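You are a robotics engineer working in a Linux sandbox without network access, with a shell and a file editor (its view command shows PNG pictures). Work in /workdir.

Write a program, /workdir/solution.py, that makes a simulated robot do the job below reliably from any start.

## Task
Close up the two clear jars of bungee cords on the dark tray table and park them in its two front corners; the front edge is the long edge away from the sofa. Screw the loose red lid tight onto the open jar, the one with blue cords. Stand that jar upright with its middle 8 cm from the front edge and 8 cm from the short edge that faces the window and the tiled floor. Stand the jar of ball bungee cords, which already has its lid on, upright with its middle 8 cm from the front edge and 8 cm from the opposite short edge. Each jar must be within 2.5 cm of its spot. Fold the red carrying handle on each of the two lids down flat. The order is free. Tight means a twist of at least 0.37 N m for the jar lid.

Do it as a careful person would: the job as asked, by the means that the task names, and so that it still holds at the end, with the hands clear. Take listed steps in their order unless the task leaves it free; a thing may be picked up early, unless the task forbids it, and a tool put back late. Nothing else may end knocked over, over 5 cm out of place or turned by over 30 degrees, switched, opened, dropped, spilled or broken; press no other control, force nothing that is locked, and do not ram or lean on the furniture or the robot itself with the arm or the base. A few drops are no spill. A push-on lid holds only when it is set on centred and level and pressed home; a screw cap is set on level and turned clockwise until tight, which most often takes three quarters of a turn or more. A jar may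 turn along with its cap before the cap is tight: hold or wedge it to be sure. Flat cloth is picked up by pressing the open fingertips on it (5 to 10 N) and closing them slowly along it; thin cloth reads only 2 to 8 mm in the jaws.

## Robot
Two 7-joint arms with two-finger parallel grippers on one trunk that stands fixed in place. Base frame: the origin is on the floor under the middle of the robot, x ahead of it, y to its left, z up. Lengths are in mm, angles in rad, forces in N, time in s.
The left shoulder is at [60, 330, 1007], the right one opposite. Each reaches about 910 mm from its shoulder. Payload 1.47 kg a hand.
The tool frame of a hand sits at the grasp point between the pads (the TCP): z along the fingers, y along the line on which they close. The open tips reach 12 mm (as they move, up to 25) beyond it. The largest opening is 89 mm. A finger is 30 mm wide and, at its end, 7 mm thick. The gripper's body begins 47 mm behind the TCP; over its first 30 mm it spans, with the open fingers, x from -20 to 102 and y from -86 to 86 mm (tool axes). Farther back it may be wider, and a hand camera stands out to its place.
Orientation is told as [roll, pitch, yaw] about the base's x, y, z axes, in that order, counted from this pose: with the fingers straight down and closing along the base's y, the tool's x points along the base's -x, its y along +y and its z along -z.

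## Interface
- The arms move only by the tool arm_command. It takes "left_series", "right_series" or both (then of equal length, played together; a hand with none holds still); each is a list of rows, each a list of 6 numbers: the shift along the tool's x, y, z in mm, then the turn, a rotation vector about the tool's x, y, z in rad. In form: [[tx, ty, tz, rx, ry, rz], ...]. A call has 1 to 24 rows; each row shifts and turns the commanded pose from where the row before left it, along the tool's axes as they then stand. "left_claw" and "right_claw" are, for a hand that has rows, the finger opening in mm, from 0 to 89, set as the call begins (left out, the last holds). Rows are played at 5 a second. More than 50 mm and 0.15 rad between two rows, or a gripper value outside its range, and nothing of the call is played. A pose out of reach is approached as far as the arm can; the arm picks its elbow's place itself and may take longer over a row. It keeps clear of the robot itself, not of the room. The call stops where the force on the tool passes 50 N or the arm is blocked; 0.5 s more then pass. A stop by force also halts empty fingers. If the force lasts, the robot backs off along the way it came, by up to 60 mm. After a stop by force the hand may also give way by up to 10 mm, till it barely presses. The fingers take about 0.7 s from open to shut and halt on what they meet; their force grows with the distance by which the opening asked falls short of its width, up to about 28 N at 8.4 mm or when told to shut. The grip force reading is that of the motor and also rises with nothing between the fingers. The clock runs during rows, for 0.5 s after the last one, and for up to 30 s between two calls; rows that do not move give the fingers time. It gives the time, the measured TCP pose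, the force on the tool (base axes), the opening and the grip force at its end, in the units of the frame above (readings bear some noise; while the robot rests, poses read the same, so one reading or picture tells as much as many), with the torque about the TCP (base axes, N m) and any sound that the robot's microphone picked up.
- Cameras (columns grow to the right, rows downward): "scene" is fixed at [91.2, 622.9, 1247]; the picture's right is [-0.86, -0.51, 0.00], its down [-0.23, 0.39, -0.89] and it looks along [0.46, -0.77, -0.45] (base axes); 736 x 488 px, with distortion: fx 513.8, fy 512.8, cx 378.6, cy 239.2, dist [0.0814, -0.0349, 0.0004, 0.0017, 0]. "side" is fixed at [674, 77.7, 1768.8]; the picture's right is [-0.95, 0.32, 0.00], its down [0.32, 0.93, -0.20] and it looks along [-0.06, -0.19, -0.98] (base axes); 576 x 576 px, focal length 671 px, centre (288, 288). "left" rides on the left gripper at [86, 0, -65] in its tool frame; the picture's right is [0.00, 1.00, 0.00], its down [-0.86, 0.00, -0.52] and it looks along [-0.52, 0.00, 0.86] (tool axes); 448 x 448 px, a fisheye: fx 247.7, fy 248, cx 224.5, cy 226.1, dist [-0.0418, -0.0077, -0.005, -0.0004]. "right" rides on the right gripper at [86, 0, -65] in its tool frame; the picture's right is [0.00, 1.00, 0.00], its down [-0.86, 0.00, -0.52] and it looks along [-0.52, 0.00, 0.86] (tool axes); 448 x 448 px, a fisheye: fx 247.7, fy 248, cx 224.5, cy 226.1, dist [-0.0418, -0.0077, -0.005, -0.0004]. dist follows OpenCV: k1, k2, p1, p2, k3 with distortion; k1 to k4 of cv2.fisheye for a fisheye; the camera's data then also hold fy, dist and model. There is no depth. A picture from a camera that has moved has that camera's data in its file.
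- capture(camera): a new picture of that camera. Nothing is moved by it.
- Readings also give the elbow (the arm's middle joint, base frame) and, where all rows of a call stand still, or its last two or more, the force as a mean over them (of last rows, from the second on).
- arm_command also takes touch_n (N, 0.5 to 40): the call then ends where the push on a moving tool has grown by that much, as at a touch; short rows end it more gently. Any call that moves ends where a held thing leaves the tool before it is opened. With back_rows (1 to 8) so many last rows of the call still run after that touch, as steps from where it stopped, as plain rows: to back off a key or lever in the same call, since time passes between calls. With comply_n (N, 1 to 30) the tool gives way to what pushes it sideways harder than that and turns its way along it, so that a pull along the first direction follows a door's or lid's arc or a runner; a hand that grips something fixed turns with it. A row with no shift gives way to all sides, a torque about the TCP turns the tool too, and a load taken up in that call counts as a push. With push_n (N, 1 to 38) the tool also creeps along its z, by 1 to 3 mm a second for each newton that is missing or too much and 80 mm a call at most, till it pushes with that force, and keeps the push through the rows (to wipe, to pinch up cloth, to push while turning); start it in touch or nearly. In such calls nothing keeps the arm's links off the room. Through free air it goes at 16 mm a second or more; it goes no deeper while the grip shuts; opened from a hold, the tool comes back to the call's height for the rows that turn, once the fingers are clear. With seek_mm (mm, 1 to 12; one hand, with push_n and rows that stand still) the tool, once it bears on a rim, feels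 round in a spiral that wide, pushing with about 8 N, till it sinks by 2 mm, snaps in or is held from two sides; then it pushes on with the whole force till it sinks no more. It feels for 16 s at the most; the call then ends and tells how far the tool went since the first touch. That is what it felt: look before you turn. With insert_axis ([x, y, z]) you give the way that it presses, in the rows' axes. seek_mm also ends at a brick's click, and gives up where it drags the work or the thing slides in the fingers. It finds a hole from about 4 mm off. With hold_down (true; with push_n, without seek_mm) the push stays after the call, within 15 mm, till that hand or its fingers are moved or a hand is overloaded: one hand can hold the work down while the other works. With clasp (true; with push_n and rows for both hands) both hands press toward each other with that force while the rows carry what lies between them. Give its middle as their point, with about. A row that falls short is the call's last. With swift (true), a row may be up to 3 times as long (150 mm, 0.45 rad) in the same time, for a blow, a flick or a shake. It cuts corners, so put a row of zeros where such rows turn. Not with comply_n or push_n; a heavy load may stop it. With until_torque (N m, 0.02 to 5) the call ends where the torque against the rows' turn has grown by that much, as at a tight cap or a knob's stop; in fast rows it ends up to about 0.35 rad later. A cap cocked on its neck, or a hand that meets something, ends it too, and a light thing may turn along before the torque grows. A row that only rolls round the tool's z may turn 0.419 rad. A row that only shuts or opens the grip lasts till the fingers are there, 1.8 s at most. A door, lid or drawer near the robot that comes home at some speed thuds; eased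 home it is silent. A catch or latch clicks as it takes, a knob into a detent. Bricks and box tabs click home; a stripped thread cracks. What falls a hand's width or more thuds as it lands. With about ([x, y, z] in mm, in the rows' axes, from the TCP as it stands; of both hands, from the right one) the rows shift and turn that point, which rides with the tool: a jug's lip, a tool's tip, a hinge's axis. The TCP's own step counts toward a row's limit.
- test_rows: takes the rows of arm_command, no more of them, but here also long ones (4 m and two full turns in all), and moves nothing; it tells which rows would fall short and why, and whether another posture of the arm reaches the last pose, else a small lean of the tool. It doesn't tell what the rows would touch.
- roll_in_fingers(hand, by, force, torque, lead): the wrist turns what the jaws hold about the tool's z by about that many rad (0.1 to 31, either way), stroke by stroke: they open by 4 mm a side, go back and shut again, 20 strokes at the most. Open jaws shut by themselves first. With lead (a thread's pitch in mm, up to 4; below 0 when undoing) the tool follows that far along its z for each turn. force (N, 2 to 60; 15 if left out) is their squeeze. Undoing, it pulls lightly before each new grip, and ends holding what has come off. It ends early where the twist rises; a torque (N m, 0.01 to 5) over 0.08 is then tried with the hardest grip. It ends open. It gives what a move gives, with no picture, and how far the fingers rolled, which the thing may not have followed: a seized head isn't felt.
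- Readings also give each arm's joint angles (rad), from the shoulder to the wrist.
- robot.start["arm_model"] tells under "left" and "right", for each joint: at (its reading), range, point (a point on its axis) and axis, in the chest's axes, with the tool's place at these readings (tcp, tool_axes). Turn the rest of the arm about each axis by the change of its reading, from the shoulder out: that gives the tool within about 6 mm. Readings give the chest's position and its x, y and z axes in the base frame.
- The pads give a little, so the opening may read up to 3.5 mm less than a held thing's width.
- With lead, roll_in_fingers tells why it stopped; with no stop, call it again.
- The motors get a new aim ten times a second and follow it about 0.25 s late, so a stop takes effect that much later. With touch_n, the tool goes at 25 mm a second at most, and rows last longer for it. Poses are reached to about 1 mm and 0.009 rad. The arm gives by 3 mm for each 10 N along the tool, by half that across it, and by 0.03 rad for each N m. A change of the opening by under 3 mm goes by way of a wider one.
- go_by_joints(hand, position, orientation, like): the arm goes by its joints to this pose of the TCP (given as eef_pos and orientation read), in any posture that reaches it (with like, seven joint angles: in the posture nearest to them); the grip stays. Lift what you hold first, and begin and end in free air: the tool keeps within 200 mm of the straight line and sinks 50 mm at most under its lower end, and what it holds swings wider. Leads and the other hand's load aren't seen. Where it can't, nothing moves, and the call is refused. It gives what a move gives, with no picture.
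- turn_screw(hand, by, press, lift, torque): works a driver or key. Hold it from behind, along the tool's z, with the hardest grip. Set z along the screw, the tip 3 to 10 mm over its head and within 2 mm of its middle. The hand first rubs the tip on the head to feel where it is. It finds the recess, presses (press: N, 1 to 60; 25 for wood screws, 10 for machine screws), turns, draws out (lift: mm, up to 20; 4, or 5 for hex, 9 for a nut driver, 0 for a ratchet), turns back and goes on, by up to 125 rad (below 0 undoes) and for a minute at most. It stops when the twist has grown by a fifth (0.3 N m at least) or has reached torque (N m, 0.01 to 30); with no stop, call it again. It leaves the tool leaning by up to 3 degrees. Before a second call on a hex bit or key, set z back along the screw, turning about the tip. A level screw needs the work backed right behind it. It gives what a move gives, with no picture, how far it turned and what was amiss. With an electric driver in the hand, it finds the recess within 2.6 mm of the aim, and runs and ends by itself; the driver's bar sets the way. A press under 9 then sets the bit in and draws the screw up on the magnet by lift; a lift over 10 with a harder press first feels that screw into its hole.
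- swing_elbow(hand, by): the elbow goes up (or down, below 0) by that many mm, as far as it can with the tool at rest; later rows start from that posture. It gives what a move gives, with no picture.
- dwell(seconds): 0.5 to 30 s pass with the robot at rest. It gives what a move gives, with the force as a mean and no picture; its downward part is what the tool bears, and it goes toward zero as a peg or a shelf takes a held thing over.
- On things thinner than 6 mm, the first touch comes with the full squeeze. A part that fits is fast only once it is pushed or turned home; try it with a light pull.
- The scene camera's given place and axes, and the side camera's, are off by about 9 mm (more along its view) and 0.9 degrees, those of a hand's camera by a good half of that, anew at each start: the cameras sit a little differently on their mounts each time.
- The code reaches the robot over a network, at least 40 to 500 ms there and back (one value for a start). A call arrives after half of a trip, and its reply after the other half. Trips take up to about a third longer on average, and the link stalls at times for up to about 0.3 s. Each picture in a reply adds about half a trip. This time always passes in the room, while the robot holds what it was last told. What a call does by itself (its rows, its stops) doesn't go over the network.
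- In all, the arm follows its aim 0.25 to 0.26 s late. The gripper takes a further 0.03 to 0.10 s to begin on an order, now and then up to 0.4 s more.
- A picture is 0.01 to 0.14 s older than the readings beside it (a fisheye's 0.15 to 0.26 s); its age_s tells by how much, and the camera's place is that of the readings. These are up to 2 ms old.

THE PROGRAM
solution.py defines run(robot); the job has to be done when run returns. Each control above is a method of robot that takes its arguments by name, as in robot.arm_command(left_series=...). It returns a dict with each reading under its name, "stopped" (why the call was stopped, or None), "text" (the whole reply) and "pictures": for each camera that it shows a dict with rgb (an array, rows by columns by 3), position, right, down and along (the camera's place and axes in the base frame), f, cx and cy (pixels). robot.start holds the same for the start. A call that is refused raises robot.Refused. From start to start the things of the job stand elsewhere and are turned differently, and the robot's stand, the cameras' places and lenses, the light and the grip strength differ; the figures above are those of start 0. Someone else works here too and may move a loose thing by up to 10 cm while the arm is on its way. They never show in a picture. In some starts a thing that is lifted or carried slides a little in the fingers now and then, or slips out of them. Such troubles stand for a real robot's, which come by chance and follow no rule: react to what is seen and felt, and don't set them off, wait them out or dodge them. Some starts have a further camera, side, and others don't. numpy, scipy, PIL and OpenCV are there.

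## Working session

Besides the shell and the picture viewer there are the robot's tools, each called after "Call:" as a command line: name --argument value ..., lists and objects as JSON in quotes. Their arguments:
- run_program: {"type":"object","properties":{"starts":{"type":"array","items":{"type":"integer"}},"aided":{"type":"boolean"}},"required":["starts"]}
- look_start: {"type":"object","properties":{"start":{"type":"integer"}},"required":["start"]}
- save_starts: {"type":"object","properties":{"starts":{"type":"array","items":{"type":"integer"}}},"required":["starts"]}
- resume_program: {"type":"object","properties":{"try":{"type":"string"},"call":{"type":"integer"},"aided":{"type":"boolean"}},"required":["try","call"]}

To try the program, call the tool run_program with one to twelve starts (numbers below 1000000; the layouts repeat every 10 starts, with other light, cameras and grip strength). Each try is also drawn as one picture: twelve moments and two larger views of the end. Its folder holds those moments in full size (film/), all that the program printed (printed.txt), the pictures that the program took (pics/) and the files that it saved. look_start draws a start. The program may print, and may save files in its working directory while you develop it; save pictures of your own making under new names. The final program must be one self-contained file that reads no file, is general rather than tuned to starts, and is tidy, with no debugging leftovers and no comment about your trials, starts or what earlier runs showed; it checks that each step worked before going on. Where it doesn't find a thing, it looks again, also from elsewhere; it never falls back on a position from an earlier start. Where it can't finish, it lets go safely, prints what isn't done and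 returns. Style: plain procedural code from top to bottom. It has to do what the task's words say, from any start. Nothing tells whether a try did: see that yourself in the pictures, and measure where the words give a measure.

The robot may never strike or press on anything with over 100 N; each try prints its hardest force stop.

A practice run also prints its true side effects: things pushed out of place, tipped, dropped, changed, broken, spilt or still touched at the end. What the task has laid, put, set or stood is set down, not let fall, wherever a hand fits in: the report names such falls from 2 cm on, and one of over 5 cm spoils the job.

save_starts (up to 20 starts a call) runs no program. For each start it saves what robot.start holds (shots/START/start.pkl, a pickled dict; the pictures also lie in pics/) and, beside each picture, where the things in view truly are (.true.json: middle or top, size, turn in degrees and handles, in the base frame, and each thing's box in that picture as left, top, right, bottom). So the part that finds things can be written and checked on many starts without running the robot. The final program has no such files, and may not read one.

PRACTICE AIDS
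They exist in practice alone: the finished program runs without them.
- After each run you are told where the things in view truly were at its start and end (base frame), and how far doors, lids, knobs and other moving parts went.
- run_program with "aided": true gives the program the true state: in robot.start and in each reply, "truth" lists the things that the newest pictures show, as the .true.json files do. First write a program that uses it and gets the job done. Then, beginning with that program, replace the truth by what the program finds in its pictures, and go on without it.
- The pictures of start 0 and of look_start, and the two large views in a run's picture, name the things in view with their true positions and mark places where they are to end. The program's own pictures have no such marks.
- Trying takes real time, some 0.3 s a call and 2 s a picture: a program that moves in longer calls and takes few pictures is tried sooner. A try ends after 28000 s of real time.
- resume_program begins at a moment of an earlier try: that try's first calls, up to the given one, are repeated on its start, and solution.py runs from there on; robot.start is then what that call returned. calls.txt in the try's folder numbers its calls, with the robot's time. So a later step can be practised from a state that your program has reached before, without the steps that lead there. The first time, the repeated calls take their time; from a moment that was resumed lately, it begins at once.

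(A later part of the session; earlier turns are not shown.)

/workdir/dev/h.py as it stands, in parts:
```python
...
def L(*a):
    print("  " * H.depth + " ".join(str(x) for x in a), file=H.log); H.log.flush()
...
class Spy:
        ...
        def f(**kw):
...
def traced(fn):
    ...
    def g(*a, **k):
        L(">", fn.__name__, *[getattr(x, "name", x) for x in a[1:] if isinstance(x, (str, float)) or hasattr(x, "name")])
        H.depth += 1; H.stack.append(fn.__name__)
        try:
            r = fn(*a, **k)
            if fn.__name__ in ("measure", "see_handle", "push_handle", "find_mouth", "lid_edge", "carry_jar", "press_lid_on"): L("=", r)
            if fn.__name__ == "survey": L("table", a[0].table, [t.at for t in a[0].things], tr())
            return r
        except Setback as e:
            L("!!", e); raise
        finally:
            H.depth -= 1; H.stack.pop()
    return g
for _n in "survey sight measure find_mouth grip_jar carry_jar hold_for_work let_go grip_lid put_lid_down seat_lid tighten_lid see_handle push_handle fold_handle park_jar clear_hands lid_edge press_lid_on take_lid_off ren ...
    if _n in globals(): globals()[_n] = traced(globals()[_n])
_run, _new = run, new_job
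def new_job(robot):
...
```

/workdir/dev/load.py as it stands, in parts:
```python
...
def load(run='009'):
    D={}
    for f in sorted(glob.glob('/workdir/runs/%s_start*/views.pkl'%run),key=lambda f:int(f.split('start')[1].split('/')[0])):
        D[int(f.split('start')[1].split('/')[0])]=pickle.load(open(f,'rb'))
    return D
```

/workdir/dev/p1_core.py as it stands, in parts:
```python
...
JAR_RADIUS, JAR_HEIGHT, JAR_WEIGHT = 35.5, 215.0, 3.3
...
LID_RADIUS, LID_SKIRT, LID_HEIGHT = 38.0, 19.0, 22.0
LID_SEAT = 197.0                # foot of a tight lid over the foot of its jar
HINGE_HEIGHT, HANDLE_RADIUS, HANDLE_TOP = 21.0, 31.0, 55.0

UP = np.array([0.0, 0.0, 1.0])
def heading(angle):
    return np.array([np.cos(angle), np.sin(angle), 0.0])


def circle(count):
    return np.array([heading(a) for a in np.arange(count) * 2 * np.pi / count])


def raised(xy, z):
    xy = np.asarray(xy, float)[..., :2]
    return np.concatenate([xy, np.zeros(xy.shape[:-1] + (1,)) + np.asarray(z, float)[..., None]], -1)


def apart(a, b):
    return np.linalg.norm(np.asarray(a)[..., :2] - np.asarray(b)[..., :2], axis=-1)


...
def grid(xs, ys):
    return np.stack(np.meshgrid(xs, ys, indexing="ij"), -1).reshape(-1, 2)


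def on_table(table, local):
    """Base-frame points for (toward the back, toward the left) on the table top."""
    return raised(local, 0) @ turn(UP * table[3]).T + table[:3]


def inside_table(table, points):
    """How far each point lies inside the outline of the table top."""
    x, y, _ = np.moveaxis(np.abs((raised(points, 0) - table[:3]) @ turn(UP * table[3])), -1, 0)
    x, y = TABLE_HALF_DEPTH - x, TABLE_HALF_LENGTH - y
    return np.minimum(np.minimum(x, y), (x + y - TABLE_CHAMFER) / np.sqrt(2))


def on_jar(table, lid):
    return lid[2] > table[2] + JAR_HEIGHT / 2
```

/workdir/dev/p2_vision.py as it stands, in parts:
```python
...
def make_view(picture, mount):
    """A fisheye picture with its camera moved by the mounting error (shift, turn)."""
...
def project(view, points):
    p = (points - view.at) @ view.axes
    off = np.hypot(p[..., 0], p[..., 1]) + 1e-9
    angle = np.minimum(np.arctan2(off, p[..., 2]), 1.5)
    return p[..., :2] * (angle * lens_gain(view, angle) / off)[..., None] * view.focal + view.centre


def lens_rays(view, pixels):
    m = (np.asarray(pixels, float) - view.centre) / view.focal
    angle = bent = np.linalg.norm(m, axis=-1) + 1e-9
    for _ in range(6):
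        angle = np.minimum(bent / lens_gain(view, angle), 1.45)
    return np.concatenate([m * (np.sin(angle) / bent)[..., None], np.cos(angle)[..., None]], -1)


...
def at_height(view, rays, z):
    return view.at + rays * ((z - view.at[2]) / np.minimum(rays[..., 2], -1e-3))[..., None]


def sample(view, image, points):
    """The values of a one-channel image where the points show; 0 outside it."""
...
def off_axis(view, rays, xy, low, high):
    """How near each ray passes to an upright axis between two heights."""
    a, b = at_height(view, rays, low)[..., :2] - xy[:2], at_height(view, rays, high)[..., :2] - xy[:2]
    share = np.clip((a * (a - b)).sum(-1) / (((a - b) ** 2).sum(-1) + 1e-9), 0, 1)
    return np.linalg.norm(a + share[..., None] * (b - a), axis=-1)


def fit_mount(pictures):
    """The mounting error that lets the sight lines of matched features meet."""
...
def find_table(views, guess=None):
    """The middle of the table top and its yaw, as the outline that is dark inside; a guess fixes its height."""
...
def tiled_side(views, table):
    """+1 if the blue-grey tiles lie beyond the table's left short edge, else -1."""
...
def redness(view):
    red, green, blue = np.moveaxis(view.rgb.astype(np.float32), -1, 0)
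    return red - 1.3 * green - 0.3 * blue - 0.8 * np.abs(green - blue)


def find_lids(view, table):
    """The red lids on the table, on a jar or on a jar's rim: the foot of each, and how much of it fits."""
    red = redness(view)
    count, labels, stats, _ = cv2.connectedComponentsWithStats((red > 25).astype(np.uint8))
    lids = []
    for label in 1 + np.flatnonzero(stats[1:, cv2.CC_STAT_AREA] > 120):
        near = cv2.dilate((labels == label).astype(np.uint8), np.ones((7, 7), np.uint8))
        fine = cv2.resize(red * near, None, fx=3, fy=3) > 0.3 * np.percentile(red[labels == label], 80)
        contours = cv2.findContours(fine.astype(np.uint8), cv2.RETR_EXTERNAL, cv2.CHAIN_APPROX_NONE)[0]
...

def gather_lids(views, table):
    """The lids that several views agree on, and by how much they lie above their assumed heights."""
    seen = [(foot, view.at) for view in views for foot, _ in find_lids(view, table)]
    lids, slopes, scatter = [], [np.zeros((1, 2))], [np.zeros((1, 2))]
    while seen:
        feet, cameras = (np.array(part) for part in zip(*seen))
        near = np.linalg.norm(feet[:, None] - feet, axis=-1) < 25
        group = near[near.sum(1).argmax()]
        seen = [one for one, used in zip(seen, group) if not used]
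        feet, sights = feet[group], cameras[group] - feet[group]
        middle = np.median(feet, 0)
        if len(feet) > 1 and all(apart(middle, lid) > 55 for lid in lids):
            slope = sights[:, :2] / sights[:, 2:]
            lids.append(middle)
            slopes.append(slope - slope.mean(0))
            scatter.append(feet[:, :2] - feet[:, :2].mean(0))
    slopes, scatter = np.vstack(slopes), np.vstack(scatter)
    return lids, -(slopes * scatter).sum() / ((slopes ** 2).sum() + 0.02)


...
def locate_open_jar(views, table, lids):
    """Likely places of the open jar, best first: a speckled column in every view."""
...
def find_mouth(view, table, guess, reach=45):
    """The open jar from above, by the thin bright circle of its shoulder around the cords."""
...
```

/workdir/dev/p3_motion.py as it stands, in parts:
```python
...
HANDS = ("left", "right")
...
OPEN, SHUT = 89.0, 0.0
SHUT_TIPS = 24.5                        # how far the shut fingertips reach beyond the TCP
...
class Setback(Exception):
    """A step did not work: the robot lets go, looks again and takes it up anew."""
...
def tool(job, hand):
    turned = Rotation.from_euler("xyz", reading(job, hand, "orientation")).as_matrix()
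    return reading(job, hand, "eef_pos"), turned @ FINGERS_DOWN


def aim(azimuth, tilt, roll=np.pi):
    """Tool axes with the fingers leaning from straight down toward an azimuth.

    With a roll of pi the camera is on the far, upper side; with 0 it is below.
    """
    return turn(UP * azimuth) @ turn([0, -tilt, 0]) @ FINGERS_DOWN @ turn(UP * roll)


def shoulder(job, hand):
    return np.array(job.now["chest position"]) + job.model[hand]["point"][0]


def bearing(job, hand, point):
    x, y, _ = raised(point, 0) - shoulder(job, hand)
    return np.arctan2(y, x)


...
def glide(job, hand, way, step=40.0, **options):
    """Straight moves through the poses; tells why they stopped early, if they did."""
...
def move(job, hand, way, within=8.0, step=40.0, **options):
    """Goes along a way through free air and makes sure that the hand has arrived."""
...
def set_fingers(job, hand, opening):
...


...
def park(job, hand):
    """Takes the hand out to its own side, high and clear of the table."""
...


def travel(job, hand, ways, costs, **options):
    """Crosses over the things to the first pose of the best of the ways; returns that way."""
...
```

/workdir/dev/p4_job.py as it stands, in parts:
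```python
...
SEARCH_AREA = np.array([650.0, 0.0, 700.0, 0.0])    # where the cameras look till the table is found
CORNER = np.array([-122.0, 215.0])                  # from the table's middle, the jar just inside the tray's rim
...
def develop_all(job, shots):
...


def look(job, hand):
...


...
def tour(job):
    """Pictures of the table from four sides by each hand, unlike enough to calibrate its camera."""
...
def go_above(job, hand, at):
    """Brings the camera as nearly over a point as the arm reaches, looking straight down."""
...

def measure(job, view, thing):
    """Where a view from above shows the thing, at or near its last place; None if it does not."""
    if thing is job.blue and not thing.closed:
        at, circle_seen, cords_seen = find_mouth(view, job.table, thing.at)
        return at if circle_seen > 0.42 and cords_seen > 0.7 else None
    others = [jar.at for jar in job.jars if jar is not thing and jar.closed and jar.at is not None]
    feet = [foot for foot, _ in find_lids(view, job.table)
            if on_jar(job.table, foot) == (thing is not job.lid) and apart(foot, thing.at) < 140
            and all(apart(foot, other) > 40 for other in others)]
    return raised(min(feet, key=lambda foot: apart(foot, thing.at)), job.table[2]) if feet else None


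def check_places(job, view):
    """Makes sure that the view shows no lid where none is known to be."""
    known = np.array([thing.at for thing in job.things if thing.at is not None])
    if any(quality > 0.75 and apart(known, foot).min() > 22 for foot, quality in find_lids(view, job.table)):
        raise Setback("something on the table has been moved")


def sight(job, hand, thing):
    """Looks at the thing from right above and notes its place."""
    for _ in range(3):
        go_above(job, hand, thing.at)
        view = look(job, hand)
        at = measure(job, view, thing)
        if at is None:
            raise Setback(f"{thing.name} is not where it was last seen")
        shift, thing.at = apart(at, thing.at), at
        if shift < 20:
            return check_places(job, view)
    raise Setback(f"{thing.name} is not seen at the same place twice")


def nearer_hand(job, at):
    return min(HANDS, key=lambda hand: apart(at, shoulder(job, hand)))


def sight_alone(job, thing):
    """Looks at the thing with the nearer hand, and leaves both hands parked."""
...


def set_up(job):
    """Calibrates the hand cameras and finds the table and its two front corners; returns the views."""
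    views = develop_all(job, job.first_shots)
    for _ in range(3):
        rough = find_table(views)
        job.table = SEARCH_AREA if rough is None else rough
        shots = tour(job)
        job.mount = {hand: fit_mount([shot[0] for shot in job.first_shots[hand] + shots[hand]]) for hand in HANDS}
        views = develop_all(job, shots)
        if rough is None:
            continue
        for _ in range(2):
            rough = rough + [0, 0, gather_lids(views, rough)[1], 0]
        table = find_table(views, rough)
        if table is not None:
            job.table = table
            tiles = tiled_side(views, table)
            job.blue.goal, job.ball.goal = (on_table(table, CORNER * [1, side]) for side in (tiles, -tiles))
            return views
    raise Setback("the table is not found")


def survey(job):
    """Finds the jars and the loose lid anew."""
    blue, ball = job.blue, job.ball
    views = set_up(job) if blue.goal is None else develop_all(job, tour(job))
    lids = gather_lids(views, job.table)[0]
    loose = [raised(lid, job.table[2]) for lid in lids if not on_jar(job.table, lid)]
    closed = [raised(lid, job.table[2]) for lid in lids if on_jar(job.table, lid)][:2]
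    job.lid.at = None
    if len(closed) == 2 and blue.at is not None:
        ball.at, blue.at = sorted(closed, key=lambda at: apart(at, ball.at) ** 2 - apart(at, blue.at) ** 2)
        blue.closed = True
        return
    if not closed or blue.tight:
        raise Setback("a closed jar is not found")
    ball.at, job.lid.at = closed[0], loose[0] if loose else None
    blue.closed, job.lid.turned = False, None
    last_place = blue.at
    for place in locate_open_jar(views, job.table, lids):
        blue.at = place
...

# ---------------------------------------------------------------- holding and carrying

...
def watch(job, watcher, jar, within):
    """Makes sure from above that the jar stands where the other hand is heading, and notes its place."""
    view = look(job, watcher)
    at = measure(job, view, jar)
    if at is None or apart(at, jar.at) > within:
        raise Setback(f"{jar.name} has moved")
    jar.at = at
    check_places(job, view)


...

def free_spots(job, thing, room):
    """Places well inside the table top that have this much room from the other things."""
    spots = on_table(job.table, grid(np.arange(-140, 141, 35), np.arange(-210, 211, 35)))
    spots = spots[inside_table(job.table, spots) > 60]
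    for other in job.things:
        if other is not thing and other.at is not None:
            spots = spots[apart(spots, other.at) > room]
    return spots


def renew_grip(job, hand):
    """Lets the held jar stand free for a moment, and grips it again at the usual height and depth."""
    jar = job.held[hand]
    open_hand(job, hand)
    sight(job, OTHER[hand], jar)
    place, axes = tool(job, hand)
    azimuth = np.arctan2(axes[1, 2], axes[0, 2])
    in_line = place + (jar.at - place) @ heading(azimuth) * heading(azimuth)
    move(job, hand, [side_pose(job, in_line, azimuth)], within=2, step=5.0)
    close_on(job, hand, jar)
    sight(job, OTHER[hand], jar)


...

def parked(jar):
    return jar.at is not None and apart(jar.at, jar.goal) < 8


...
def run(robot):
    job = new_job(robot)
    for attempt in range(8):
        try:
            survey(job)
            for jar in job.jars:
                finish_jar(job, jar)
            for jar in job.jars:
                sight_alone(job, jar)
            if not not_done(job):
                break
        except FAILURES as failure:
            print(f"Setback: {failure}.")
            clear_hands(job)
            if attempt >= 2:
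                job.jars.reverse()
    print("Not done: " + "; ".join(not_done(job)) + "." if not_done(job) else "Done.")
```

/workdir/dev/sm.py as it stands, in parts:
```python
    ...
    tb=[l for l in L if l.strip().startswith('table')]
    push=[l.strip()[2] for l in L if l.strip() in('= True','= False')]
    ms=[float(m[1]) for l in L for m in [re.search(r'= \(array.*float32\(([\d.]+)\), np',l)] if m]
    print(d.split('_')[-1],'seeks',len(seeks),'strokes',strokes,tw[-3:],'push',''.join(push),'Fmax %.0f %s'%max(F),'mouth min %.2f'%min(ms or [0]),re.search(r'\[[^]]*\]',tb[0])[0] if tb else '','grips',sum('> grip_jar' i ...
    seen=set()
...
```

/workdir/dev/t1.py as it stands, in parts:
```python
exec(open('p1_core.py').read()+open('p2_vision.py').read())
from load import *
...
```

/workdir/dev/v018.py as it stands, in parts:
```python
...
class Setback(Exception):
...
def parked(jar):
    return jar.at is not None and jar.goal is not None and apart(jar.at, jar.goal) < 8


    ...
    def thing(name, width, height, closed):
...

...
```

Call:
run_program --starts '[22,28,34,35,38,24]' --aided true

```text
start 22: the program ran to its end; ended at 651 s after 264 calls; force stops 0; side effects: none; picture: runs/019_start22/film.png
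truly, at the start (base frame, mm): blue-cord bungee jar middle [657.0, 176.0, 767.0], turned -90.0 degrees; tray table top [657.0, 50.0, 660.0], turned -90.0 degrees; blue-cord bungee jar handle middle [619.0, 296.0, 702.0], turned to 90.0 degrees (shut 0.0, open 100.0); ball bungee jar middle [687.0, -4.0, 767.0], turned -90.0 degrees; ball bungee jar handle middle [687.0, -5.0, 899.0], turned to 90.0 degrees (shut 0.0, open 100.0); jar lid middle [687.0, -4.0, 868.0], turned -90.0 degrees; strapped ball bungee bundle middle [687.0, -4.0, 754.0], turned -58.0 degrees
truly, at the end (base frame, mm): blue-cord bungee jar middle [535.0, 263.0, 767.0], turned -79.0 degrees; tray table top [657.0, 50.0, 660.0], turned -90.0 degrees; blue-cord bungee jar handle middle [542.0, 243.0, 878.0], turned to -0.0 degrees (shut 0.0, open 100.0); ball bungee jar middle [535.0, -169.0, 767.0], turned -103.0 degrees; ball bungee jar handle middle [556.0, -171.0, 878.0], turned to -0.0 degrees (shut 0.0, open 100.0); jar lid middle [535.0, 263.0, 868.0], turned -72.0 degrees; jar lid middle [535.0, -169.0, 868.0], turned -103.0 degrees; strapped blue-cord bungee bundle middle [535.0, 263.0, 754.0], turned 11.0 degrees; strapped ball bungee bundle middle [535.0, -169.0, 754.0], turned -73.0 degrees
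truly, parts that move: blue-cord bungee jar handle turns from 0 (shut) to 100 (open) degrees: 90 at the start, -0 to 90 on the way, -0 at the end; ball bungee jar handle turns from 0 (shut) to 100 (open) degrees: 90 at the start, -0 to 90 on the way, -0 at the end
Done.
calls 264 pics 46 t 650 cpu 127

start 28: the program ran to its end; ended at 680 s after 292 calls; force stops 0; side effects: none; picture: runs/019_start28/film.png
truly, at the start (base frame, mm): blue-cord bungee jar middle [719.0, -20.0, 767.0], turned -90.0 degrees; tray table top [657.0, -50.0, 660.0], turned -90.0 degrees; blue-cord bungee jar handle middle [681.0, 100.0, 702.0], turned to 90.0 degrees (shut 0.0, open 100.0); ball bungee jar middle [749.0, -200.0, 767.0], turned -90.0 degrees; ball bungee jar handle middle [749.0, -201.0, 899.0], turned to 90.0 degrees (shut 0.0, open 100.0); jar lid middle [749.0, -200.0, 868.0], turned -90.0 degrees
truly, at the end (base frame, mm): blue-cord bungee jar middle [534.0, 161.0, 767.0], turned -60.0 degrees; tray table top [657.0, -50.0, 660.0], turned -90.0 degrees; blue-cord bungee jar handle middle [536.0, 140.0, 878.0], turned to -0.0 degrees (shut 0.0, open 100.0); ball bungee jar middle [535.0, -268.0, 767.0], turned -91.0 degrees; ball bungee jar handle middle [556.0, -265.0, 878.0], turned to -0.0 degrees (shut 0.0, open 100.0); jar lid middle [535.0, -268.0, 868.0], turned -91.0 degrees; jar lid middle [534.0, 161.0, 868.0], turned -83.0 degrees; strapped ball bungee bundle middle [535.0, -268.0, 754.0], turned -61.0 degrees; strapped blue-cord bungee bundle middle [534.0, 161.0, 754.0], turned 30.0 degrees
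truly, parts that move: blue-cord bungee jar handle turns from 0 (shut) to 100 (open) degrees: 90 at the start, -0 to 90 on the way, -0 at the end; ball bungee jar handle turns from 0 (shut) to 100 (open) degrees: 90 at the start, -0 to 100 on the way, -0 at the end
Setback: the jar of ball cords slid in the fingers as it was lifted.
Done.
calls 292 pics 51 t 679 cpu 141

start 34: the program ran to its end; ended at 666 s after 267 calls; force stops 0; side effects: none; picture: runs/019_start34/film.png
truly, at the start (base frame, mm): blue-cord bungee jar middle [657.0, -44.0, 767.0], turned -90.0 degrees; tray table top [657.0, 0.0, 660.0], turned -90.0 degrees; blue-cord bungee jar handle middle [619.0, 76.0, 702.0], turned to 90.0 degrees (shut 0.0, open 100.0); ball bungee jar middle [687.0, -224.0, 767.0], turned -90.0 degrees; ball bungee jar handle middle [687.0, -225.0, 899.0], turned to 90.0 degrees (shut 0.0, open 100.0); jar lid middle [687.0, -224.0, 868.0], turned -90.0 degrees
truly, at the end (base frame, mm): blue-cord bungee jar middle [540.0, 215.0, 767.0], turned -57.0 degrees; tray table top [657.0, 0.0, 660.0], turned -90.0 degrees; blue-cord bungee jar handle middle [545.0, 195.0, 878.0], turned to -0.0 degrees (shut 0.0, open 100.0); ball bungee jar middle [536.0, -215.0, 767.0], turned -86.0 degrees; ball bungee jar handle middle [556.0, -210.0, 878.0], turned to -0.0 degrees (shut 0.0, open 100.0); jar lid middle [536.0, -215.0, 868.0], turned -86.0 degrees; jar lid middle [540.0, 215.0, 868.0], turned -74.0 degrees; strapped ball bungee bundle middle [536.0, -215.0, 754.0], turned -55.0 degrees; strapped blue-cord bungee bundle middle [540.0, 215.0, 754.0], turned 32.0 degrees
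truly, parts that move: blue-cord bungee jar handle turns from 0 (shut) to 100 (open) degrees: 90 at the start, -0 to 100 on the way, -0 at the end; ball bungee jar handle turns from 0 (shut) to 100 (open) degrees: 90 at the start, -0 to 90 on the way, -0 at the end
Done.
calls 267 pics 46 t 666 cpu 124

start 35: the program ran to its end; ended at 3102 s after 1401 calls; force stops 0; side effects: none; picture: runs/019_start35/film.png
truly, at the start (base frame, mm): blue-cord bungee jar middle [796.0, -20.0, 767.0], turned -90.0 degrees; tray table top [707.0, -50.0, 660.0], turned -90.0 degrees; blue-cord bungee jar handle middle [758.0, 100.0, 702.0], turned to 90.0 degrees (shut 0.0, open 100.0); ball bungee jar middle [826.0, -200.0, 767.0], turned -90.0 degrees; ball bungee jar handle middle [826.0, -201.0, 899.0], turned to 90.0 degrees (shut 0.0, open 100.0)
truly, at the end (base frame, mm): blue-cord bungee jar middle [568.0, 19.0, 767.0], turned -68.0 degrees; tray table top [707.0, -50.0, 660.0], turned -90.0 degrees; blue-cord bungee jar handle middle [557.0, 1.0, 878.0], turned to -0.0 degrees (shut 0.0, open 100.0); ball bungee jar middle [572.0, -155.0, 767.0], turned -75.0 degrees; ball bungee jar handle middle [573.0, -156.0, 899.0], turned to 90.0 degrees (shut 0.0, open 100.0); jar lid middle [572.0, -155.0, 868.0], turned -75.0 degrees
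truly, parts that move: blue-cord bungee jar handle turns from 0 (shut) to 100 (open) degrees: 90 at the start, -0 to 100 on the way, -0 at the end; ball bungee jar handle turns from 0 (shut) to 100 (open) degrees: 90 at the start, 90 to 90 on the way, 90 at the end
Setback: the handle of the jar of blue cords does not lie flat.
Setback: the handle of the jar of blue cords does not lie flat.
Setback: the handle of the jar of blue cords does not lie flat.
Setback: the jar of ball cords has moved.
Setback: the handle of the jar of blue cords does not lie flat.
Setback: the jar of ball cords does not get within reach of both hands.
Setback: the handle of the jar of blue cords does not lie flat.
Setback: the jar of ball cords slid in the fingers as it was lifted.
Setback: the jar of ball cords does not get within reach of both hands.
Not done: the handle of the jar of blue cords is not folded; the jar of blue cords is not in its corner; the handle of the jar of ball cords is not folded; the jar of ball cords is not in its corner.
calls 1401 pics 239 t 3101 cpu 332

start 38: the program ran to its end; ended at 582 s after 261 calls; force stops 0; side effects: none; picture: runs/019_start38/film.png
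truly, at the start (base frame, mm): blue-cord bungee jar middle [719.0, -20.0, 767.0], turned -90.0 degrees; tray table top [657.0, -50.0, 660.0], turned -90.0 degrees; blue-cord bungee jar handle middle [681.0, 100.0, 702.0], turned to 90.0 degrees (shut 0.0, open 100.0); ball bungee jar middle [749.0, -200.0, 767.0], turned -90.0 degrees; ball bungee jar handle middle [749.0, -201.0, 899.0], turned to 90.0 degrees (shut 0.0, open 100.0)
truly, at the end (base frame, mm): blue-cord bungee jar middle [538.0, 169.0, 767.0], turned -60.0 degrees; tray table top [657.0, -50.0, 660.0], turned -90.0 degrees; blue-cord bungee jar handle middle [539.0, 148.0, 878.0], turned to -0.0 degrees (shut 0.0, open 100.0); ball bungee jar middle [536.0, -266.0, 767.0], turned -90.0 degrees; ball bungee jar handle middle [557.0, -262.0, 878.0], turned to -0.0 degrees (shut 0.0, open 100.0); jar lid middle [536.0, -266.0, 868.0], turned -90.0 degrees; jar lid middle [538.0, 169.0, 868.0], turned -84.0 degrees; strapped ball bungee bundle middle [536.0, -266.0, 754.0], turned -60.0 degrees; strapped blue-cord bungee bundle middle [538.0, 169.0, 754.0], turned 29.0 degrees
truly, parts that move: blue-cord bungee jar handle turns from 0 (shut) to 100 (open) degrees: 90 at the start, -0 to 100 on the way, -0 at the end; ball bungee jar handle turns from 0 (shut) to 100 (open) degrees: 90 at the start, -0 to 90 on the way, -0 at the end
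Done.
calls 261 pics 45 t 582 cpu 119

start 24: the program ran to its end; ended at 2333 s after 1043 calls; force stops 0; side effects: none; picture: runs/019_start24/film.png
truly, at the start (base frame, mm): blue-cord bungee jar middle [657.0, -44.0, 767.0], turned -90.0 degrees; tray table top [657.0, 0.0, 660.0], turned -90.0 degrees; blue-cord bungee jar handle middle [619.0, 76.0, 702.0], turned to 90.0 degrees (shut 0.0, open 100.0); ball bungee jar middle [687.0, -224.0, 767.0], turned -90.0 degrees; ball bungee jar handle middle [687.0, -225.0, 899.0], turned to 90.0 degrees (shut 0.0, open 100.0); strapped blue-cord bungee bundle middle [657.0, -44.0, 754.0], turned -2.0 degrees; jar lid middle [687.0, -224.0, 868.0], turned -90.0 degrees
truly, at the end (base frame, mm): blue-cord bungee jar middle [522.0, -69.0, 767.0], turned -72.0 degrees; tray table top [657.0, 0.0, 660.0], turned -90.0 degrees; blue-cord bungee jar handle middle [619.0, 76.0, 702.0], turned to 90.0 degrees (shut 0.0, open 100.0); ball bungee jar middle [697.0, -68.0, 767.0], turned -100.0 degrees; ball bungee jar handle middle [697.0, -69.0, 899.0], turned to 90.0 degrees (shut 0.0, open 100.0)
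truly, parts that move: blue-cord bungee jar handle turns from 0 (shut) to 100 (open) degrees: 90 at the start, 90 to 90 on the way, 90 at the end; ball bungee jar handle turns from 0 (shut) to 100 (open) degrees: 90 at the start, 90 to 90 on the way, 90 at the end
Setback: the lid is not found at rest.
Setback: the lid is not found at rest.
Setback: the lid is not found at rest.
Setback: the jar of ball cords does not get within reach of both hands.
Setback: the lid is not found at rest.
Setback: the jar of ball cords does not get within reach of both hands.
Setback: the lid is not found at rest.
Setback: the jar of ball cords does not get within reach of both hands.
Not done: the loose lid is not screwed tight; the handle of the jar of blue cords is not folded; the jar of blue cords is not in its corner; the handle of the jar of ball cords is not folded; the jar of ball cords is not in its corner.
calls 1043 pics 212 t 2333 cpu 517
```

```bash
cd /workdir/dev; python3 sm.py 019; echo; awk '/> grip_lid/{f=1} f{print} /!!/{if(f)exit}' ../runs/019_start24/log.txt | sed 's/ q \[[^]]*\]//; s/^ *//; s/np\.float[0-9]*//g' | cut -c1-160 | head -30; echo; grep -n "see_handle\|push_handle\|^ *= (np\|^ *= True\|^ *= False" ../runs/019_start35/log.txt | grep -v "array" | sed 's/np\.float64//g' | cut -c1-120 | head -24; grep -A1 "> lid_edge" ../runs/019_start*/log.txt >/dev/null; for s in 22 28 34 35 38; do echo $s $(grep -A2 "> lid_edge" ../runs/019_start$s/log.txt | grep "= " | tr -d ' ='); done
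```

```text
start22 seeks 2 strokes 3 [0.47, 0.54, 0.58] push TTTTTTT Fmax 4 #190 mouth min 0.76 [655.   46.2 658.1   0. ] grips 2 1
start24 seeks 0 strokes 0 [] push TTTTTTTTTTTTTTTTTTTT Fmax 5 #629 mouth min 0.51 [661.8   2.5 651.3   0. ] grips 20 5
      !! the lid is not found at rest
      !! the jar of ball cords does not get within reach of both hands
start28 seeks 1 strokes 3 [0.48, 0.41, 0.58] push TTTTTFTFT Fmax 4 #144 mouth min 0.80 [656.2 -53.5 658.2   0. ] grips 3 1
start34 seeks 2 strokes 3 [0.39, 0.42, 0.62] push TTFTTTTT Fmax 4 #193 mouth min 0.76 [658.2  -1.5 658.9  -0. ] grips 2 1
start35 seeks 1 strokes 3 [0.48, 0.37, 0.57] push TTFTTTTTTTTTTTTTTTTTTTTTTTTTTTTTTTTTTTFTTTT Fmax 4 #297 mouth min 0.72 [709.5 -48.  655.1   0. ] grips 17 2
      !! the handle of the jar of blue cords does not lie flat
      !! the jar of ball cords has moved
      !! the jar of ball cords does not get within reach of both hands
start38 seeks 1 strokes 3 [0.55, 0.56, 0.67] push TTFTTTTT Fmax 4 #241 mouth min 0.78 [657.  -52.2 658.6  -0. ] grips 2 1

> grip_lid left
> sight left the loose lid
#71 t184 arm l 5  [583.7, 96.4, 950.5] F [0.1, -0.8, 0.2] Tz 0.02 w 89.0 
#73 cap 17 left blue[524. -69. 767.] ball[ 687. -224.  767.] bh[620.  76. 681.]
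> measure the loose lid
= [621.1  76.8 651.3]
#74 t190 arm l 10  [620.0, 75.9, 738.1] F [-0.3, 0.3, 0.3] Tz 0.01 w 89.0 
#75 t190 arm l 1  [621.0, 77.9, 737.4] F [0.2, 0.0, -0.4] Tz -0.01 w 89.0 
#77 cap 18 left blue[524. -68. 767.] ball[ 687. -224.  767.] bh[620.  76. 681.]
> measure the loose lid
= None
> sight left the loose lid
#78 t195 arm l 8  [621.2, 75.3, 946.4] F [-0.2, -0.2, 0.8] Tz -0.03 w 89.0 
#79 t197 arm l 6  [584.8, 95.9, 951.5] F [0.1, 0.1, 0.1] Tz 0.01 w 89.0 
#81 cap 19 left blue[524. -68. 767.] ball[ 687. -224.  767.] bh[620.  76. 681.]
> measure the loose lid
= [621.4  76.9 651.3]
#82 t204 arm l 10  [618.0, 78.4, 737.1] F [0.8, -0.4, 0.5] Tz 0.0 w 89.0 
#83 t204 arm l 1  [621.4, 76.5, 736.3] F [0.4, 0.4, 0.0] Tz 0.01 w 89.0 
#85 cap 20 left blue[524. -68. 767.] ball[ 687. -224.  767.] bh[620.  76. 681.]
> measure the loose lid
= None
> sight left the loose lid
#86 t209 arm l 8  [622.9, 77.5, 945.8] F [0.3, 0.8, -0.6] Tz -0.01 w 89.0 
#87 t211 arm l 6  [584.7, 95.0, 953.1] F [-0.4, -0.6, 0.1] Tz 0.0 w 89.0 
#89 cap 21 left blue[524. -68. 767.] ball[ 687. -224.  767.] bh[620.  76. 681.]
> measure the loose lid
= [621.9  77.  651.3]
#90 t217 arm l 10  [623.2, 72.8, 737.8] F [0.0, -0.1, 0.4] Tz 0.05 w 89.0 
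#91 t218 arm l 1  [621.2, 78.3, 736.3] F [0.1, -0.3, -0.1] Tz -0.01 w 89.0 

78:    = True
151:    = True
175:  > see_handle left the jar of blue cords
183:    = ((1.0471975511965976), (1.5707963267948966))
184:  > push_handle left the jar of blue cords 1.0471975511965976
191:    = False
192:  > push_handle left the jar of blue cords 4.1887902047863905
200:    = True
201:  > see_handle left the jar of blue cords 4.1887902047863905
213:    = ((4.799655442984406), (0.17453292519943295))
214:  > push_handle left the jar of blue cords 4.799655442984406
223:    = True
224:  > see_handle left the jar of blue cords 4.799655442984406
236:    = ((3.6651914291880923), (0.17453292519943295))
237:  > push_handle left the jar of blue cords 3.6651914291880923
247:    = True
248:  > see_handle left the jar of blue cords 3.6651914291880923
261:    = ((3.752457891787808), (0.17453292519943295))
262:  > push_handle left the jar of blue cords 3.752457891787808
270:    = True
271:  > see_handle left the jar of blue cords 3.752457891787808
283:    = ((3.6651914291880923), (0.17453292519943295))
284:  > push_handle left the jar of blue cords 3.6651914291880923
294:    = True
22 20.45166015625 20.421875 21.115234375
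28 21.6357421875 21.3544921875
34 23.93402862548828 23.75 25.2900390625
35 27.6884765625 29.3076171875
38 21.55224609375 21.703125
```

```bash
cd /workdir/dev
python3 - <<'E'
p=open('p2_vision.py').read()
def rep(a,b):
    global p
    assert p.count(a)==1,a
    p=p.replace(a,b)
i=p.index('def find_lids'); j=p.index('def gather_lids')
p=p[:i]+'''def find_lids(view, table, heights=LID_LEVELS):
    """The red lids at these heights over the table: the foot of each, and how much of its outline fits."""
    red = redness(view)
    _, labels, stats, _ = cv2.connectedComponentsWithStats((red > 25).astype(np.uint8))
    lids = []
    for label in 1 + np.flatnonzero(stats[1:, cv2.CC_STAT_AREA] > 120):
        corner = np.maximum(stats[label, :2] - 5, 0)
        (left, top), (right, bottom) = corner, corner + stats[label, 2:4] + 10
        patch, own = red[top:bottom, left:right], labels[top:bottom, left:right] == label
        near = cv2.dilate(own.astype(np.uint8), np.ones((7, 7), np.uint8))
        fine = cv2.resize(patch * near, None, fx=3, fy=3) > 0.3 * np.percentile(patch[own], 80)
        contours = cv2.findContours(fine.astype(np.uint8), cv2.RETR_EXTERNAL, cv2.CHAIN_APPROX_NONE)[0]
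        rays = lens_rays(view, corner + (max(contours, key=len)[::3, 0] - 1) / 3) @ view.axes.T
        if rays[:, 2].max() > -0.1:
            continue
        fits = []
        for height in heights:
            foot = table[2] + height
            start = at_height(view, rays, foot + LID_SKIRT / 2).mean(0)[:2]
            if inside_table(table, start) < 0 or view.at[2] < foot + 40:
                continue

            def misses(xy):
                return off_axis(view, rays, xy, foot + 1, foot + LID_SKIRT - 2) - LID_RADIUS

            xy = least_squares(misses, start, loss="cauchy", f_scale=1.0, xtol=1e-5).x
            slack = 1.2 + np.linalg.norm(raised(xy, foot) - view.at) / view.focal[0]
            fitting = at_height(view, rays[np.abs(misses(xy)) < slack], foot + LID_SKIRT / 2)[:, :2] - xy
            sectors = np.unique(np.arctan2(fitting[:, 1], fitting[:, 0]) // (np.pi / 12))
            fits.append((raised(xy, foot), len(sectors) / 24 - (0.2 if height > LID_SEAT else 0)))
        lids += [fit for fit in sorted(fits, key=lambda f: -f[1])[:1] if fit[1] > 0.55]
    return lids


'''+p[j:]
rep("def gather_lids(views, table):","def gather_lids(views, table, heights=LID_LEVELS):")
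rep("for foot, _ in find_lids(view, table)]","for foot, _ in find_lids(view, table, heights)]")
open('p2_vision.py','w').write(p)

p=open('p1_core.py').read()
rep("HINGE_HEIGHT, HANDLE","LID_LEVELS = (0.0, LID_SEAT, JAR_HEIGHT)    # a lid on the table, screwed on, or lying on a jar's rim\nHINGE_HEIGHT, HANDLE")
rep("LID_SEAT = 197.0                # foot","LID_SEAT = 197.0                            # foot")
open('p1_core.py','w').write(p)

p=open('p4_job.py').read()
i=p.index('def measure('); j=p.index('def nearer_hand')
p=p[:i]+'''def measure(job, view, thing):
    """Where a view from above shows the thing, at or near its last place; None if it does not.

    A further lid where none is known to be is a setback.
    """
    lids = find_lids(view, job.table)
    others = [other for other in job.things if other is not thing and other.at is not None]
    if thing is job.blue and not thing.closed:
        at, circle_seen, cords_seen = find_mouth(view, job.table, thing.at)
        found = [at] if circle_seen > 0.42 and cords_seen > 0.7 else []
    else:
        found = [raised(foot, job.table[2]) for foot, _ in lids
                 if on_jar(job.table, foot) == (thing is not job.lid) and apart(foot, thing.at) < 140
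                 and all(apart(foot, other.at) > 40 for other in others)]
    if not found:
        return None
    at = min(found, key=lambda place: apart(place, thing.at))
    known = np.array([at] + [other.at for other in others])
    if any(quality > 0.75 and apart(known, foot).min() > 22 for foot, quality in lids):
        raise Setback("something on the table has been moved")
    return at


def sight(job, hand, thing):
    """Looks at the thing from right above and notes its place."""
    for _ in range(3):
        go_above(job, hand, thing.at)
        at = measure(job, look(job, hand), thing)
        if at is None:
            raise Setback(f"{thing.name} is not where it was last seen")
        shift, thing.at = apart(at, thing.at), at
        if shift < 20:
            return
    raise Setback(f"{thing.name} is not seen at the same place twice")


'''+p[j:]
i=p.index('def set_up('); j=p.index('# ---------------------------------------------------------------- holding')
p=p[:i]+'''def set_up(job):
    """Calibrates the hand cameras and finds the table; returns the views."""
    views = develop_all(job, job.first_shots)
    for _ in range(3):
        rough = find_table(views)
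        job.table = SEARCH_AREA if rough is None else rough
        shots = tour(job)
        job.mount = {hand: fit_mount([shot[0] for shot in job.first_shots[hand] + shots[hand]]) for hand in HANDS}
        views = develop_all(job, shots)
        if rough is None:
            continue
        for _ in range(2):
            rough = rough + [0, 0, gather_lids(views, rough, LID_LEVELS[:2])[1], 0]
        table = find_table(views, rough)
        if table is not None:
            job.table = table
            return views
    raise Setback("the table is not found")


def find_things(job, views):
    """Finds the jars and the loose lid anew."""
    blue, ball = job.blue, job.ball
    lids = gather_lids(views, job.table)[0]
    loose = [raised(lid, job.table[2]) for lid in lids if not on_jar(job.table, lid)]
    closed = [raised(lid, job.table[2]) for lid in lids if on_jar(job.table, lid)][:2]
    job.lid.at = None
    if len(closed) == 2 and blue.at is not None:
        ball.at, blue.at = sorted(closed, key=lambda at: apart(at, ball.at) ** 2 - apart(at, blue.at) ** 2)
        blue.closed = True
        return
    if not closed or blue.tight:
        raise Setback("a closed jar is not found")
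    ball.at, job.lid.at = closed[0], loose[0] if loose else None
    blue.closed, job.lid.turned = False, None
    last_place = blue.at
    for place in locate_open_jar(views, job.table, lids):
        blue.at = place
        try:
            return sight_alone(job, blue)
        except Setback:
            continue
    blue.at = last_place
    raise Setback("the open jar is not found")


def free_spots(job, thing, room):
    """Places well inside the table top that have this much room from all but this thing."""
    spots = on_table(job.table, grid(np.arange(-140, 141, 35), np.arange(-210, 211, 35)))
    spots = spots[inside_table(job.table, spots) > 60]
    for other in job.things:
        if other is not thing and other.at is not None:
            spots = spots[apart(spots, other.at) > room]
    return spots


def feel_table(job):
    """The height of the table top, by a light touch of the shut fingertips on a free spot."""
    spots = free_spots(job, None, 170)
    hand = min(HANDS, key=lambda hand: apart(spots, shoulder(job, hand)).min())
    spots = spots[np.argsort(apart(spots, shoulder(job, hand)))[:8]]
    ways = [[(spot + (SHUT_TIPS + height) * UP, aim(bearing(job, hand, spot), 0)) for height in (30, -25)]
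            for spot in spots]
    above, below = travel(job, hand, ways, np.arange(len(spots)) / 10)
    set_fingers(job, hand, SHUT)
    touched = glide(job, hand, [below], step=2.4, touch_n=2.0)
    height = tool(job, hand)[0][2] - SHUT_TIPS
    move(job, hand, [above])
    park(job, hand)
    set_fingers(job, hand, OPEN)
    if not touched or abs(height - job.table[2]) > 20:
        raise Setback("the table top is not felt where it is seen")
    return height


def find_corners(job, views):
    """Takes the table's measure at its felt height and marks the two jars' spots."""
    table = find_table(views, np.r_[job.table[:2], feel_table(job), job.table[3]])
    if table is None:
        raise Setback("the table's outline is not found")
    job.table = table
    tiles = tiled_side(views, table)
    job.blue.goal, job.ball.goal = (on_table(table, CORNER * [1, side]) for side in (tiles, -tiles))


def survey(job):
    if job.blue.goal is None:
        views = set_up(job)
        find_things(job, views)
        find_corners(job, views)
    else:
        find_things(job, develop_all(job, tour(job)))


'''+p[j:]
i=p.rindex('def free_spots('); j=p.index('def renew_grip')
p=p[:i]+p[j:]
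rep('''    view = look(job, watcher)
    at = measure(job, view, jar)
    if at is None or apart(at, jar.at) > within:
        raise Setback(f"{jar.name} has moved")
    jar.at = at
    check_places(job, view)
''','''    at = measure(job, look(job, watcher), jar)
    if at is None or apart(at, jar.at) > within:
        raise Setback(f"{jar.name} has moved")
    jar.at = at
''')
rep("return jar.at is not None and apart(jar.at, jar.goal) < 8","return jar.at is not None and jar.goal is not None and apart(jar.at, jar.goal) < 8")
rep("for attempt in range(8):","for attempt in range(ATTEMPTS):")
rep("def parked(jar):","ATTEMPTS = 8\n\n\ndef parked(jar):")
open('p4_job.py','w').write(p)
p=open('h.py').read()
rep('"carry_jar", "press_lid_on"): L','"carry_jar", "press_lid_on", "feel_table"): L')
rep('renew_grip"','renew_grip feel_table"')
rep('_run, _new = run','ATTEMPTS = 3\n_run, _new = run')
open('h.py','w').write(p)
p=open('sm.py').read()
rep("""    push=[l.strip()[2] for l in L if l.strip() in('= True','= False')]\n""","""    push=[]; last=''
    for l in L:
        m=re.match(r'\\s*> (\\w+)',l)
        if m: last=m[1]
        if last=='push_handle' and l.strip() in('= True','= False'): push.append(l.strip()[2])
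    edge=[round(float(L[i+2].split('= ')[1]),1) for i,l in enumerate(L) if '> lid_edge' in l]
""")
rep("sum('> grip_lid' in l for l in L))","sum('> grip_lid' in l for l in L),'edge',edge)")
open('sm.py','w').write(p)
E
./mk.sh p1_core.py p2_vision.py p3_motion.py p4_job.py h.py
grep -n -B12 "!! the jar of ball cords has moved" ../runs/019_start35/log.txt | sed 's/ q \[[^]]*\]//' | cut -c1-170 | head -16
cat > /tmp/d.py <<'E'
import pickle,glob,numpy as np,time
exec(''.join(open(f).read() for f in ('p1_core.py','p2_vision.py','p3_motion.py','p4_job.py')))
model=pickle.load(open('/workdir/shots/0/start.pkl','rb'))['arm_model']
from PIL import Image
ims=[]
for s in (22,34,35):
    V=pickle.load(open('/workdir/runs/019_start%d/views.pkl'%s,'rb'))
    for v in [v for v in V if v['stack'][-1]=='lid_edge'][:2]:
        view=make_view(v['pic'],v['mount']); job=SimpleNamespace(now=v['now'])
        place,axes=tool(job,v['hand'])
        im=cv2.resize(np.array(view.rgb),None,fx=2,fy=2)
        for d in (8,21,40):
            for q in project(view,place+np.array([38*heading(a)+d*UP for a in np.linspace(-.5,.5,11)])@axes.T): cv2.circle(im,tuple(int(x) for x in q*2),1,(0,255,0),-1)
        ims.append(im[200:700,230:670])
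Image.fromarray(np.vstack([np.hstack(ims[0::2]),np.hstack(ims[1::2])])).save('/tmp/e.png')
t=time.process_time()
for v in V[:14]: print([(np.round(f).tolist(),round(q,2)) for f,q in find_lids(make_view(v['pic'],V[-1]['mount'] if v['hand']==V[-1]['hand'] else [w for w in V if w['hand']==v['hand']][-1]['mount']),np.array([707,-50,660,0.]))])
print((time.process_time()-t)/14)
E
python3 - < /tmp/d.py
```

```text
763-      #664 t1522 arm r 22  [530.2, -171.4, 955.7] F [0.1, -0.2, 0.3] Tz 0.03 w 88.2 
764-      #666 cap 112 right blue[604.  21. 767.] ball[ 572. -156.  767.] bh[605.  21. 878.]
765-      > measure the jar of ball cords
766-        = [ 571.3 -156.3  655.1]
767-    #667 t1526 arm r 2  [531.0, -171.3, 991.5] F [0.1, -0.4, -0.5] Tz 0.03 w 88.2 
768-    #668 t1529 go_ r 0  [450.6, -449.5, 1075.0] F [0.0, -0.5, -0.2] Tz 0.0 w 88.2 
769-    #669 t1534 go_ r 0  [515.3, -249.1, 1055.2] F [-0.1, -0.3, 0.7] Tz 0.03 w 88.2 
770-    #670 t1545 arm r 14 {'touch_n': 3.0} [515.3, -247.5, 796.9] F [0.6, -0.7, -0.6] Tz -0.01 w 88.2 
771-    #671 t1550 arm l 15  [541.4, -130.1, 956.4] F [0.1, 0.3, 0.2] Tz -0.01 w 0.0 
772-    #673 cap 113 left blue[604.  21. 767.] ball[ 572. -156.  767.] bh[605.  21. 878.]
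773-    > measure the jar of ball cords
774-      = None
775:    !! the jar of ball cords has moved
776:  !! the jar of ball cords has moved
[([822.0, -201.0, 857.0], 0.79), ([758.0, 101.0, 660.0], 1.0)]
[([824.0, -201.0, 857.0], 0.83), ([758.0, 98.0, 660.0], 0.92)]
[([825.0, -199.0, 857.0], 0.92), ([758.0, 101.0, 660.0], 1.0)]
[([825.0, -201.0, 857.0], 0.83), ([759.0, 99.0, 660.0], 1.0)]
[([824.0, -201.0, 857.0], 0.83), ([758.0, 99.0, 660.0], 0.96)]
[([824.0, -200.0, 857.0], 0.88), ([759.0, 100.0, 660.0], 1.0)]
[([758.0, 97.0, 660.0], 0.88), ([826.0, -201.0, 857.0], 1.0)]
[([825.0, -201.0, 857.0], 1.0), ([758.0, 100.0, 660.0], 1.0)]
[([758.0, 100.0, 660.0], 1.0), ([825.0, -201.0, 857.0], 1.0)]
[([758.0, 99.0, 660.0], 1.0), ([825.0, -201.0, 857.0], 1.0)]
[([824.0, -202.0, 857.0], 1.0), ([757.0, 99.0, 660.0], 1.0)]
[([825.0, -202.0, 857.0], 1.0), ([757.0, 99.0, 660.0], 1.0)]
[([825.0, -202.0, 857.0], 1.0), ([757.0, 99.0, 660.0], 1.0)]
[([824.0, -202.0, 857.0], 1.0), ([757.0, 99.0, 660.0], 1.0)]
0.17286449457142855
```

View /tmp/e.png

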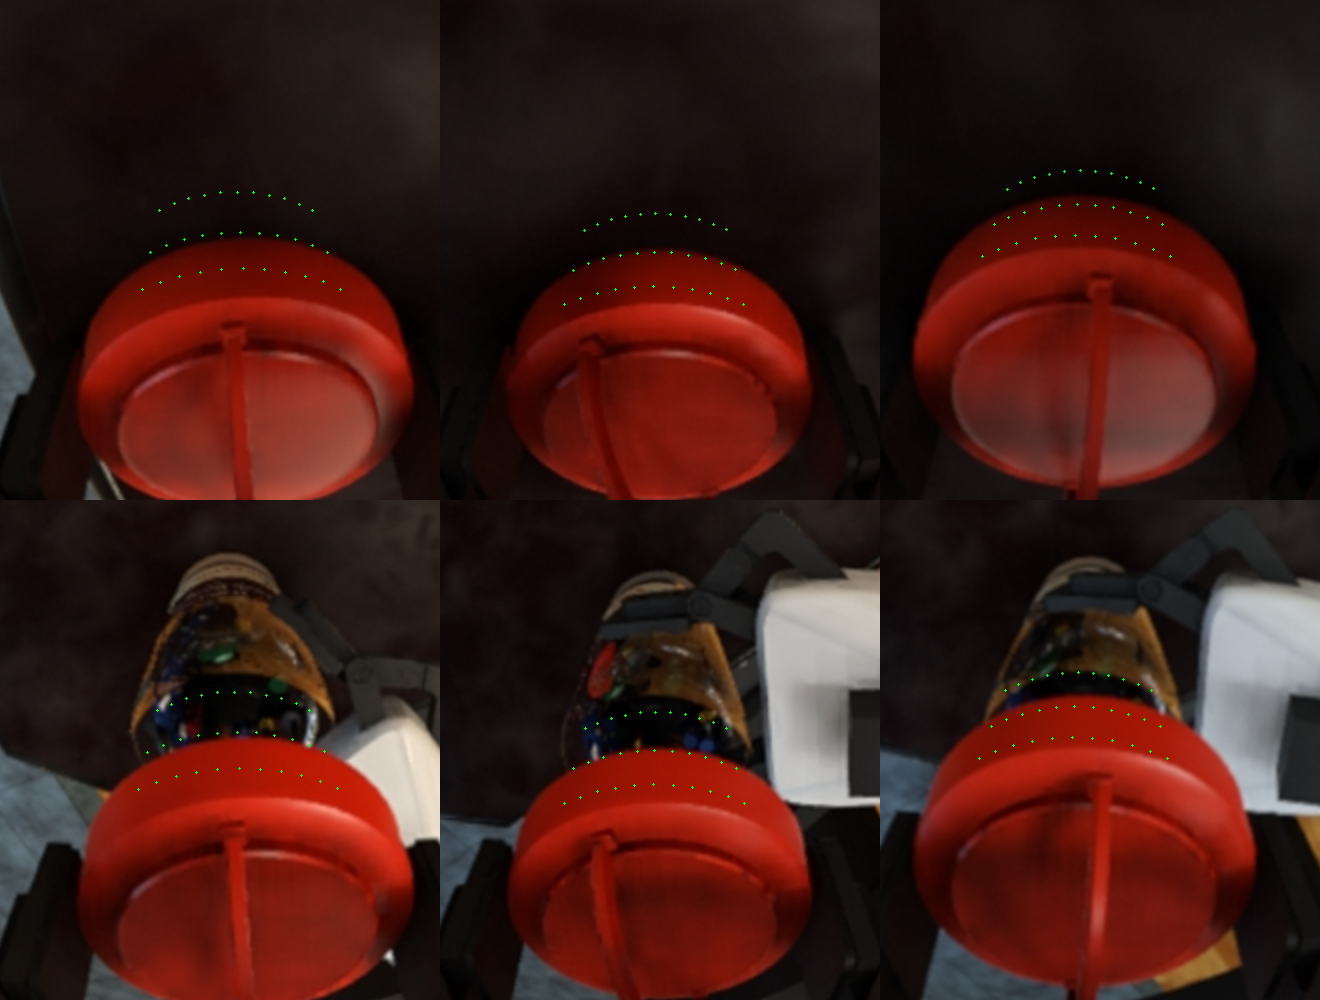

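```bash
cd /workdir/dev; cat > /tmp/d.py <<'E'
import pickle,glob,numpy as np,time
exec(''.join(open(f).read() for f in ('p1_core.py','p2_vision.py','p3_motion.py','p4_job.py')))
for s in (22,28,34,35,38):
    V=pickle.load(open('/workdir/runs/019_start%d/views.pkl'%s,'rb'))
    out=[]
    for v in [v for v in V if v['stack'][-1]=='lid_edge']:
        view=make_view(v['pic'],v['mount']); job=SimpleNamespace(now=v['now'])
        place,axes=tool(job,v['hand'])
        depths=np.arange(8,40,0.25)
        patch = np.array([[LID_RADIUS * heading(around) + depth * UP for depth in depths] for around in np.linspace(-0.5, 0.5, 11)])
        red=sample(view,redness(view),place+patch@axes.T)
        out.append([np.median(red[:,:12]).round()]+[round(8+0.25*np.median(np.cumprod(red>k*np.median(red[:,:12]),1).sum(1)),1) for k in (.2,.3,.4,.5)])
    print(s,np.array(out).T.tolist())
E
python3 - < /tmp/d.py
```

```text
22 [[77.0, 120.0, 130.0], [20.2, 20.2, 20.8], [19.8, 19.8, 20.5], [19.2, 19.2, 20.0], [18.5, 19.0, 19.8]]
28 [[81.0, 122.0], [21.2, 21.0], [20.8, 20.8], [20.2, 20.2], [20.0, 20.0]]
34 [[89.0, 116.0, 116.0], [23.5, 23.5, 24.8], [23.0, 23.2, 24.5], [22.5, 22.8, 24.0], [22.0, 22.5, 23.8]]
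35 [[68.0, 107.0], [27.5, 28.8], [26.8, 28.2], [26.0, 27.8], [25.5, 27.2]]
38 [[81.0, 119.0], [21.5, 21.2], [21.0, 20.8], [20.5, 20.5], [20.2, 20.2]]
```

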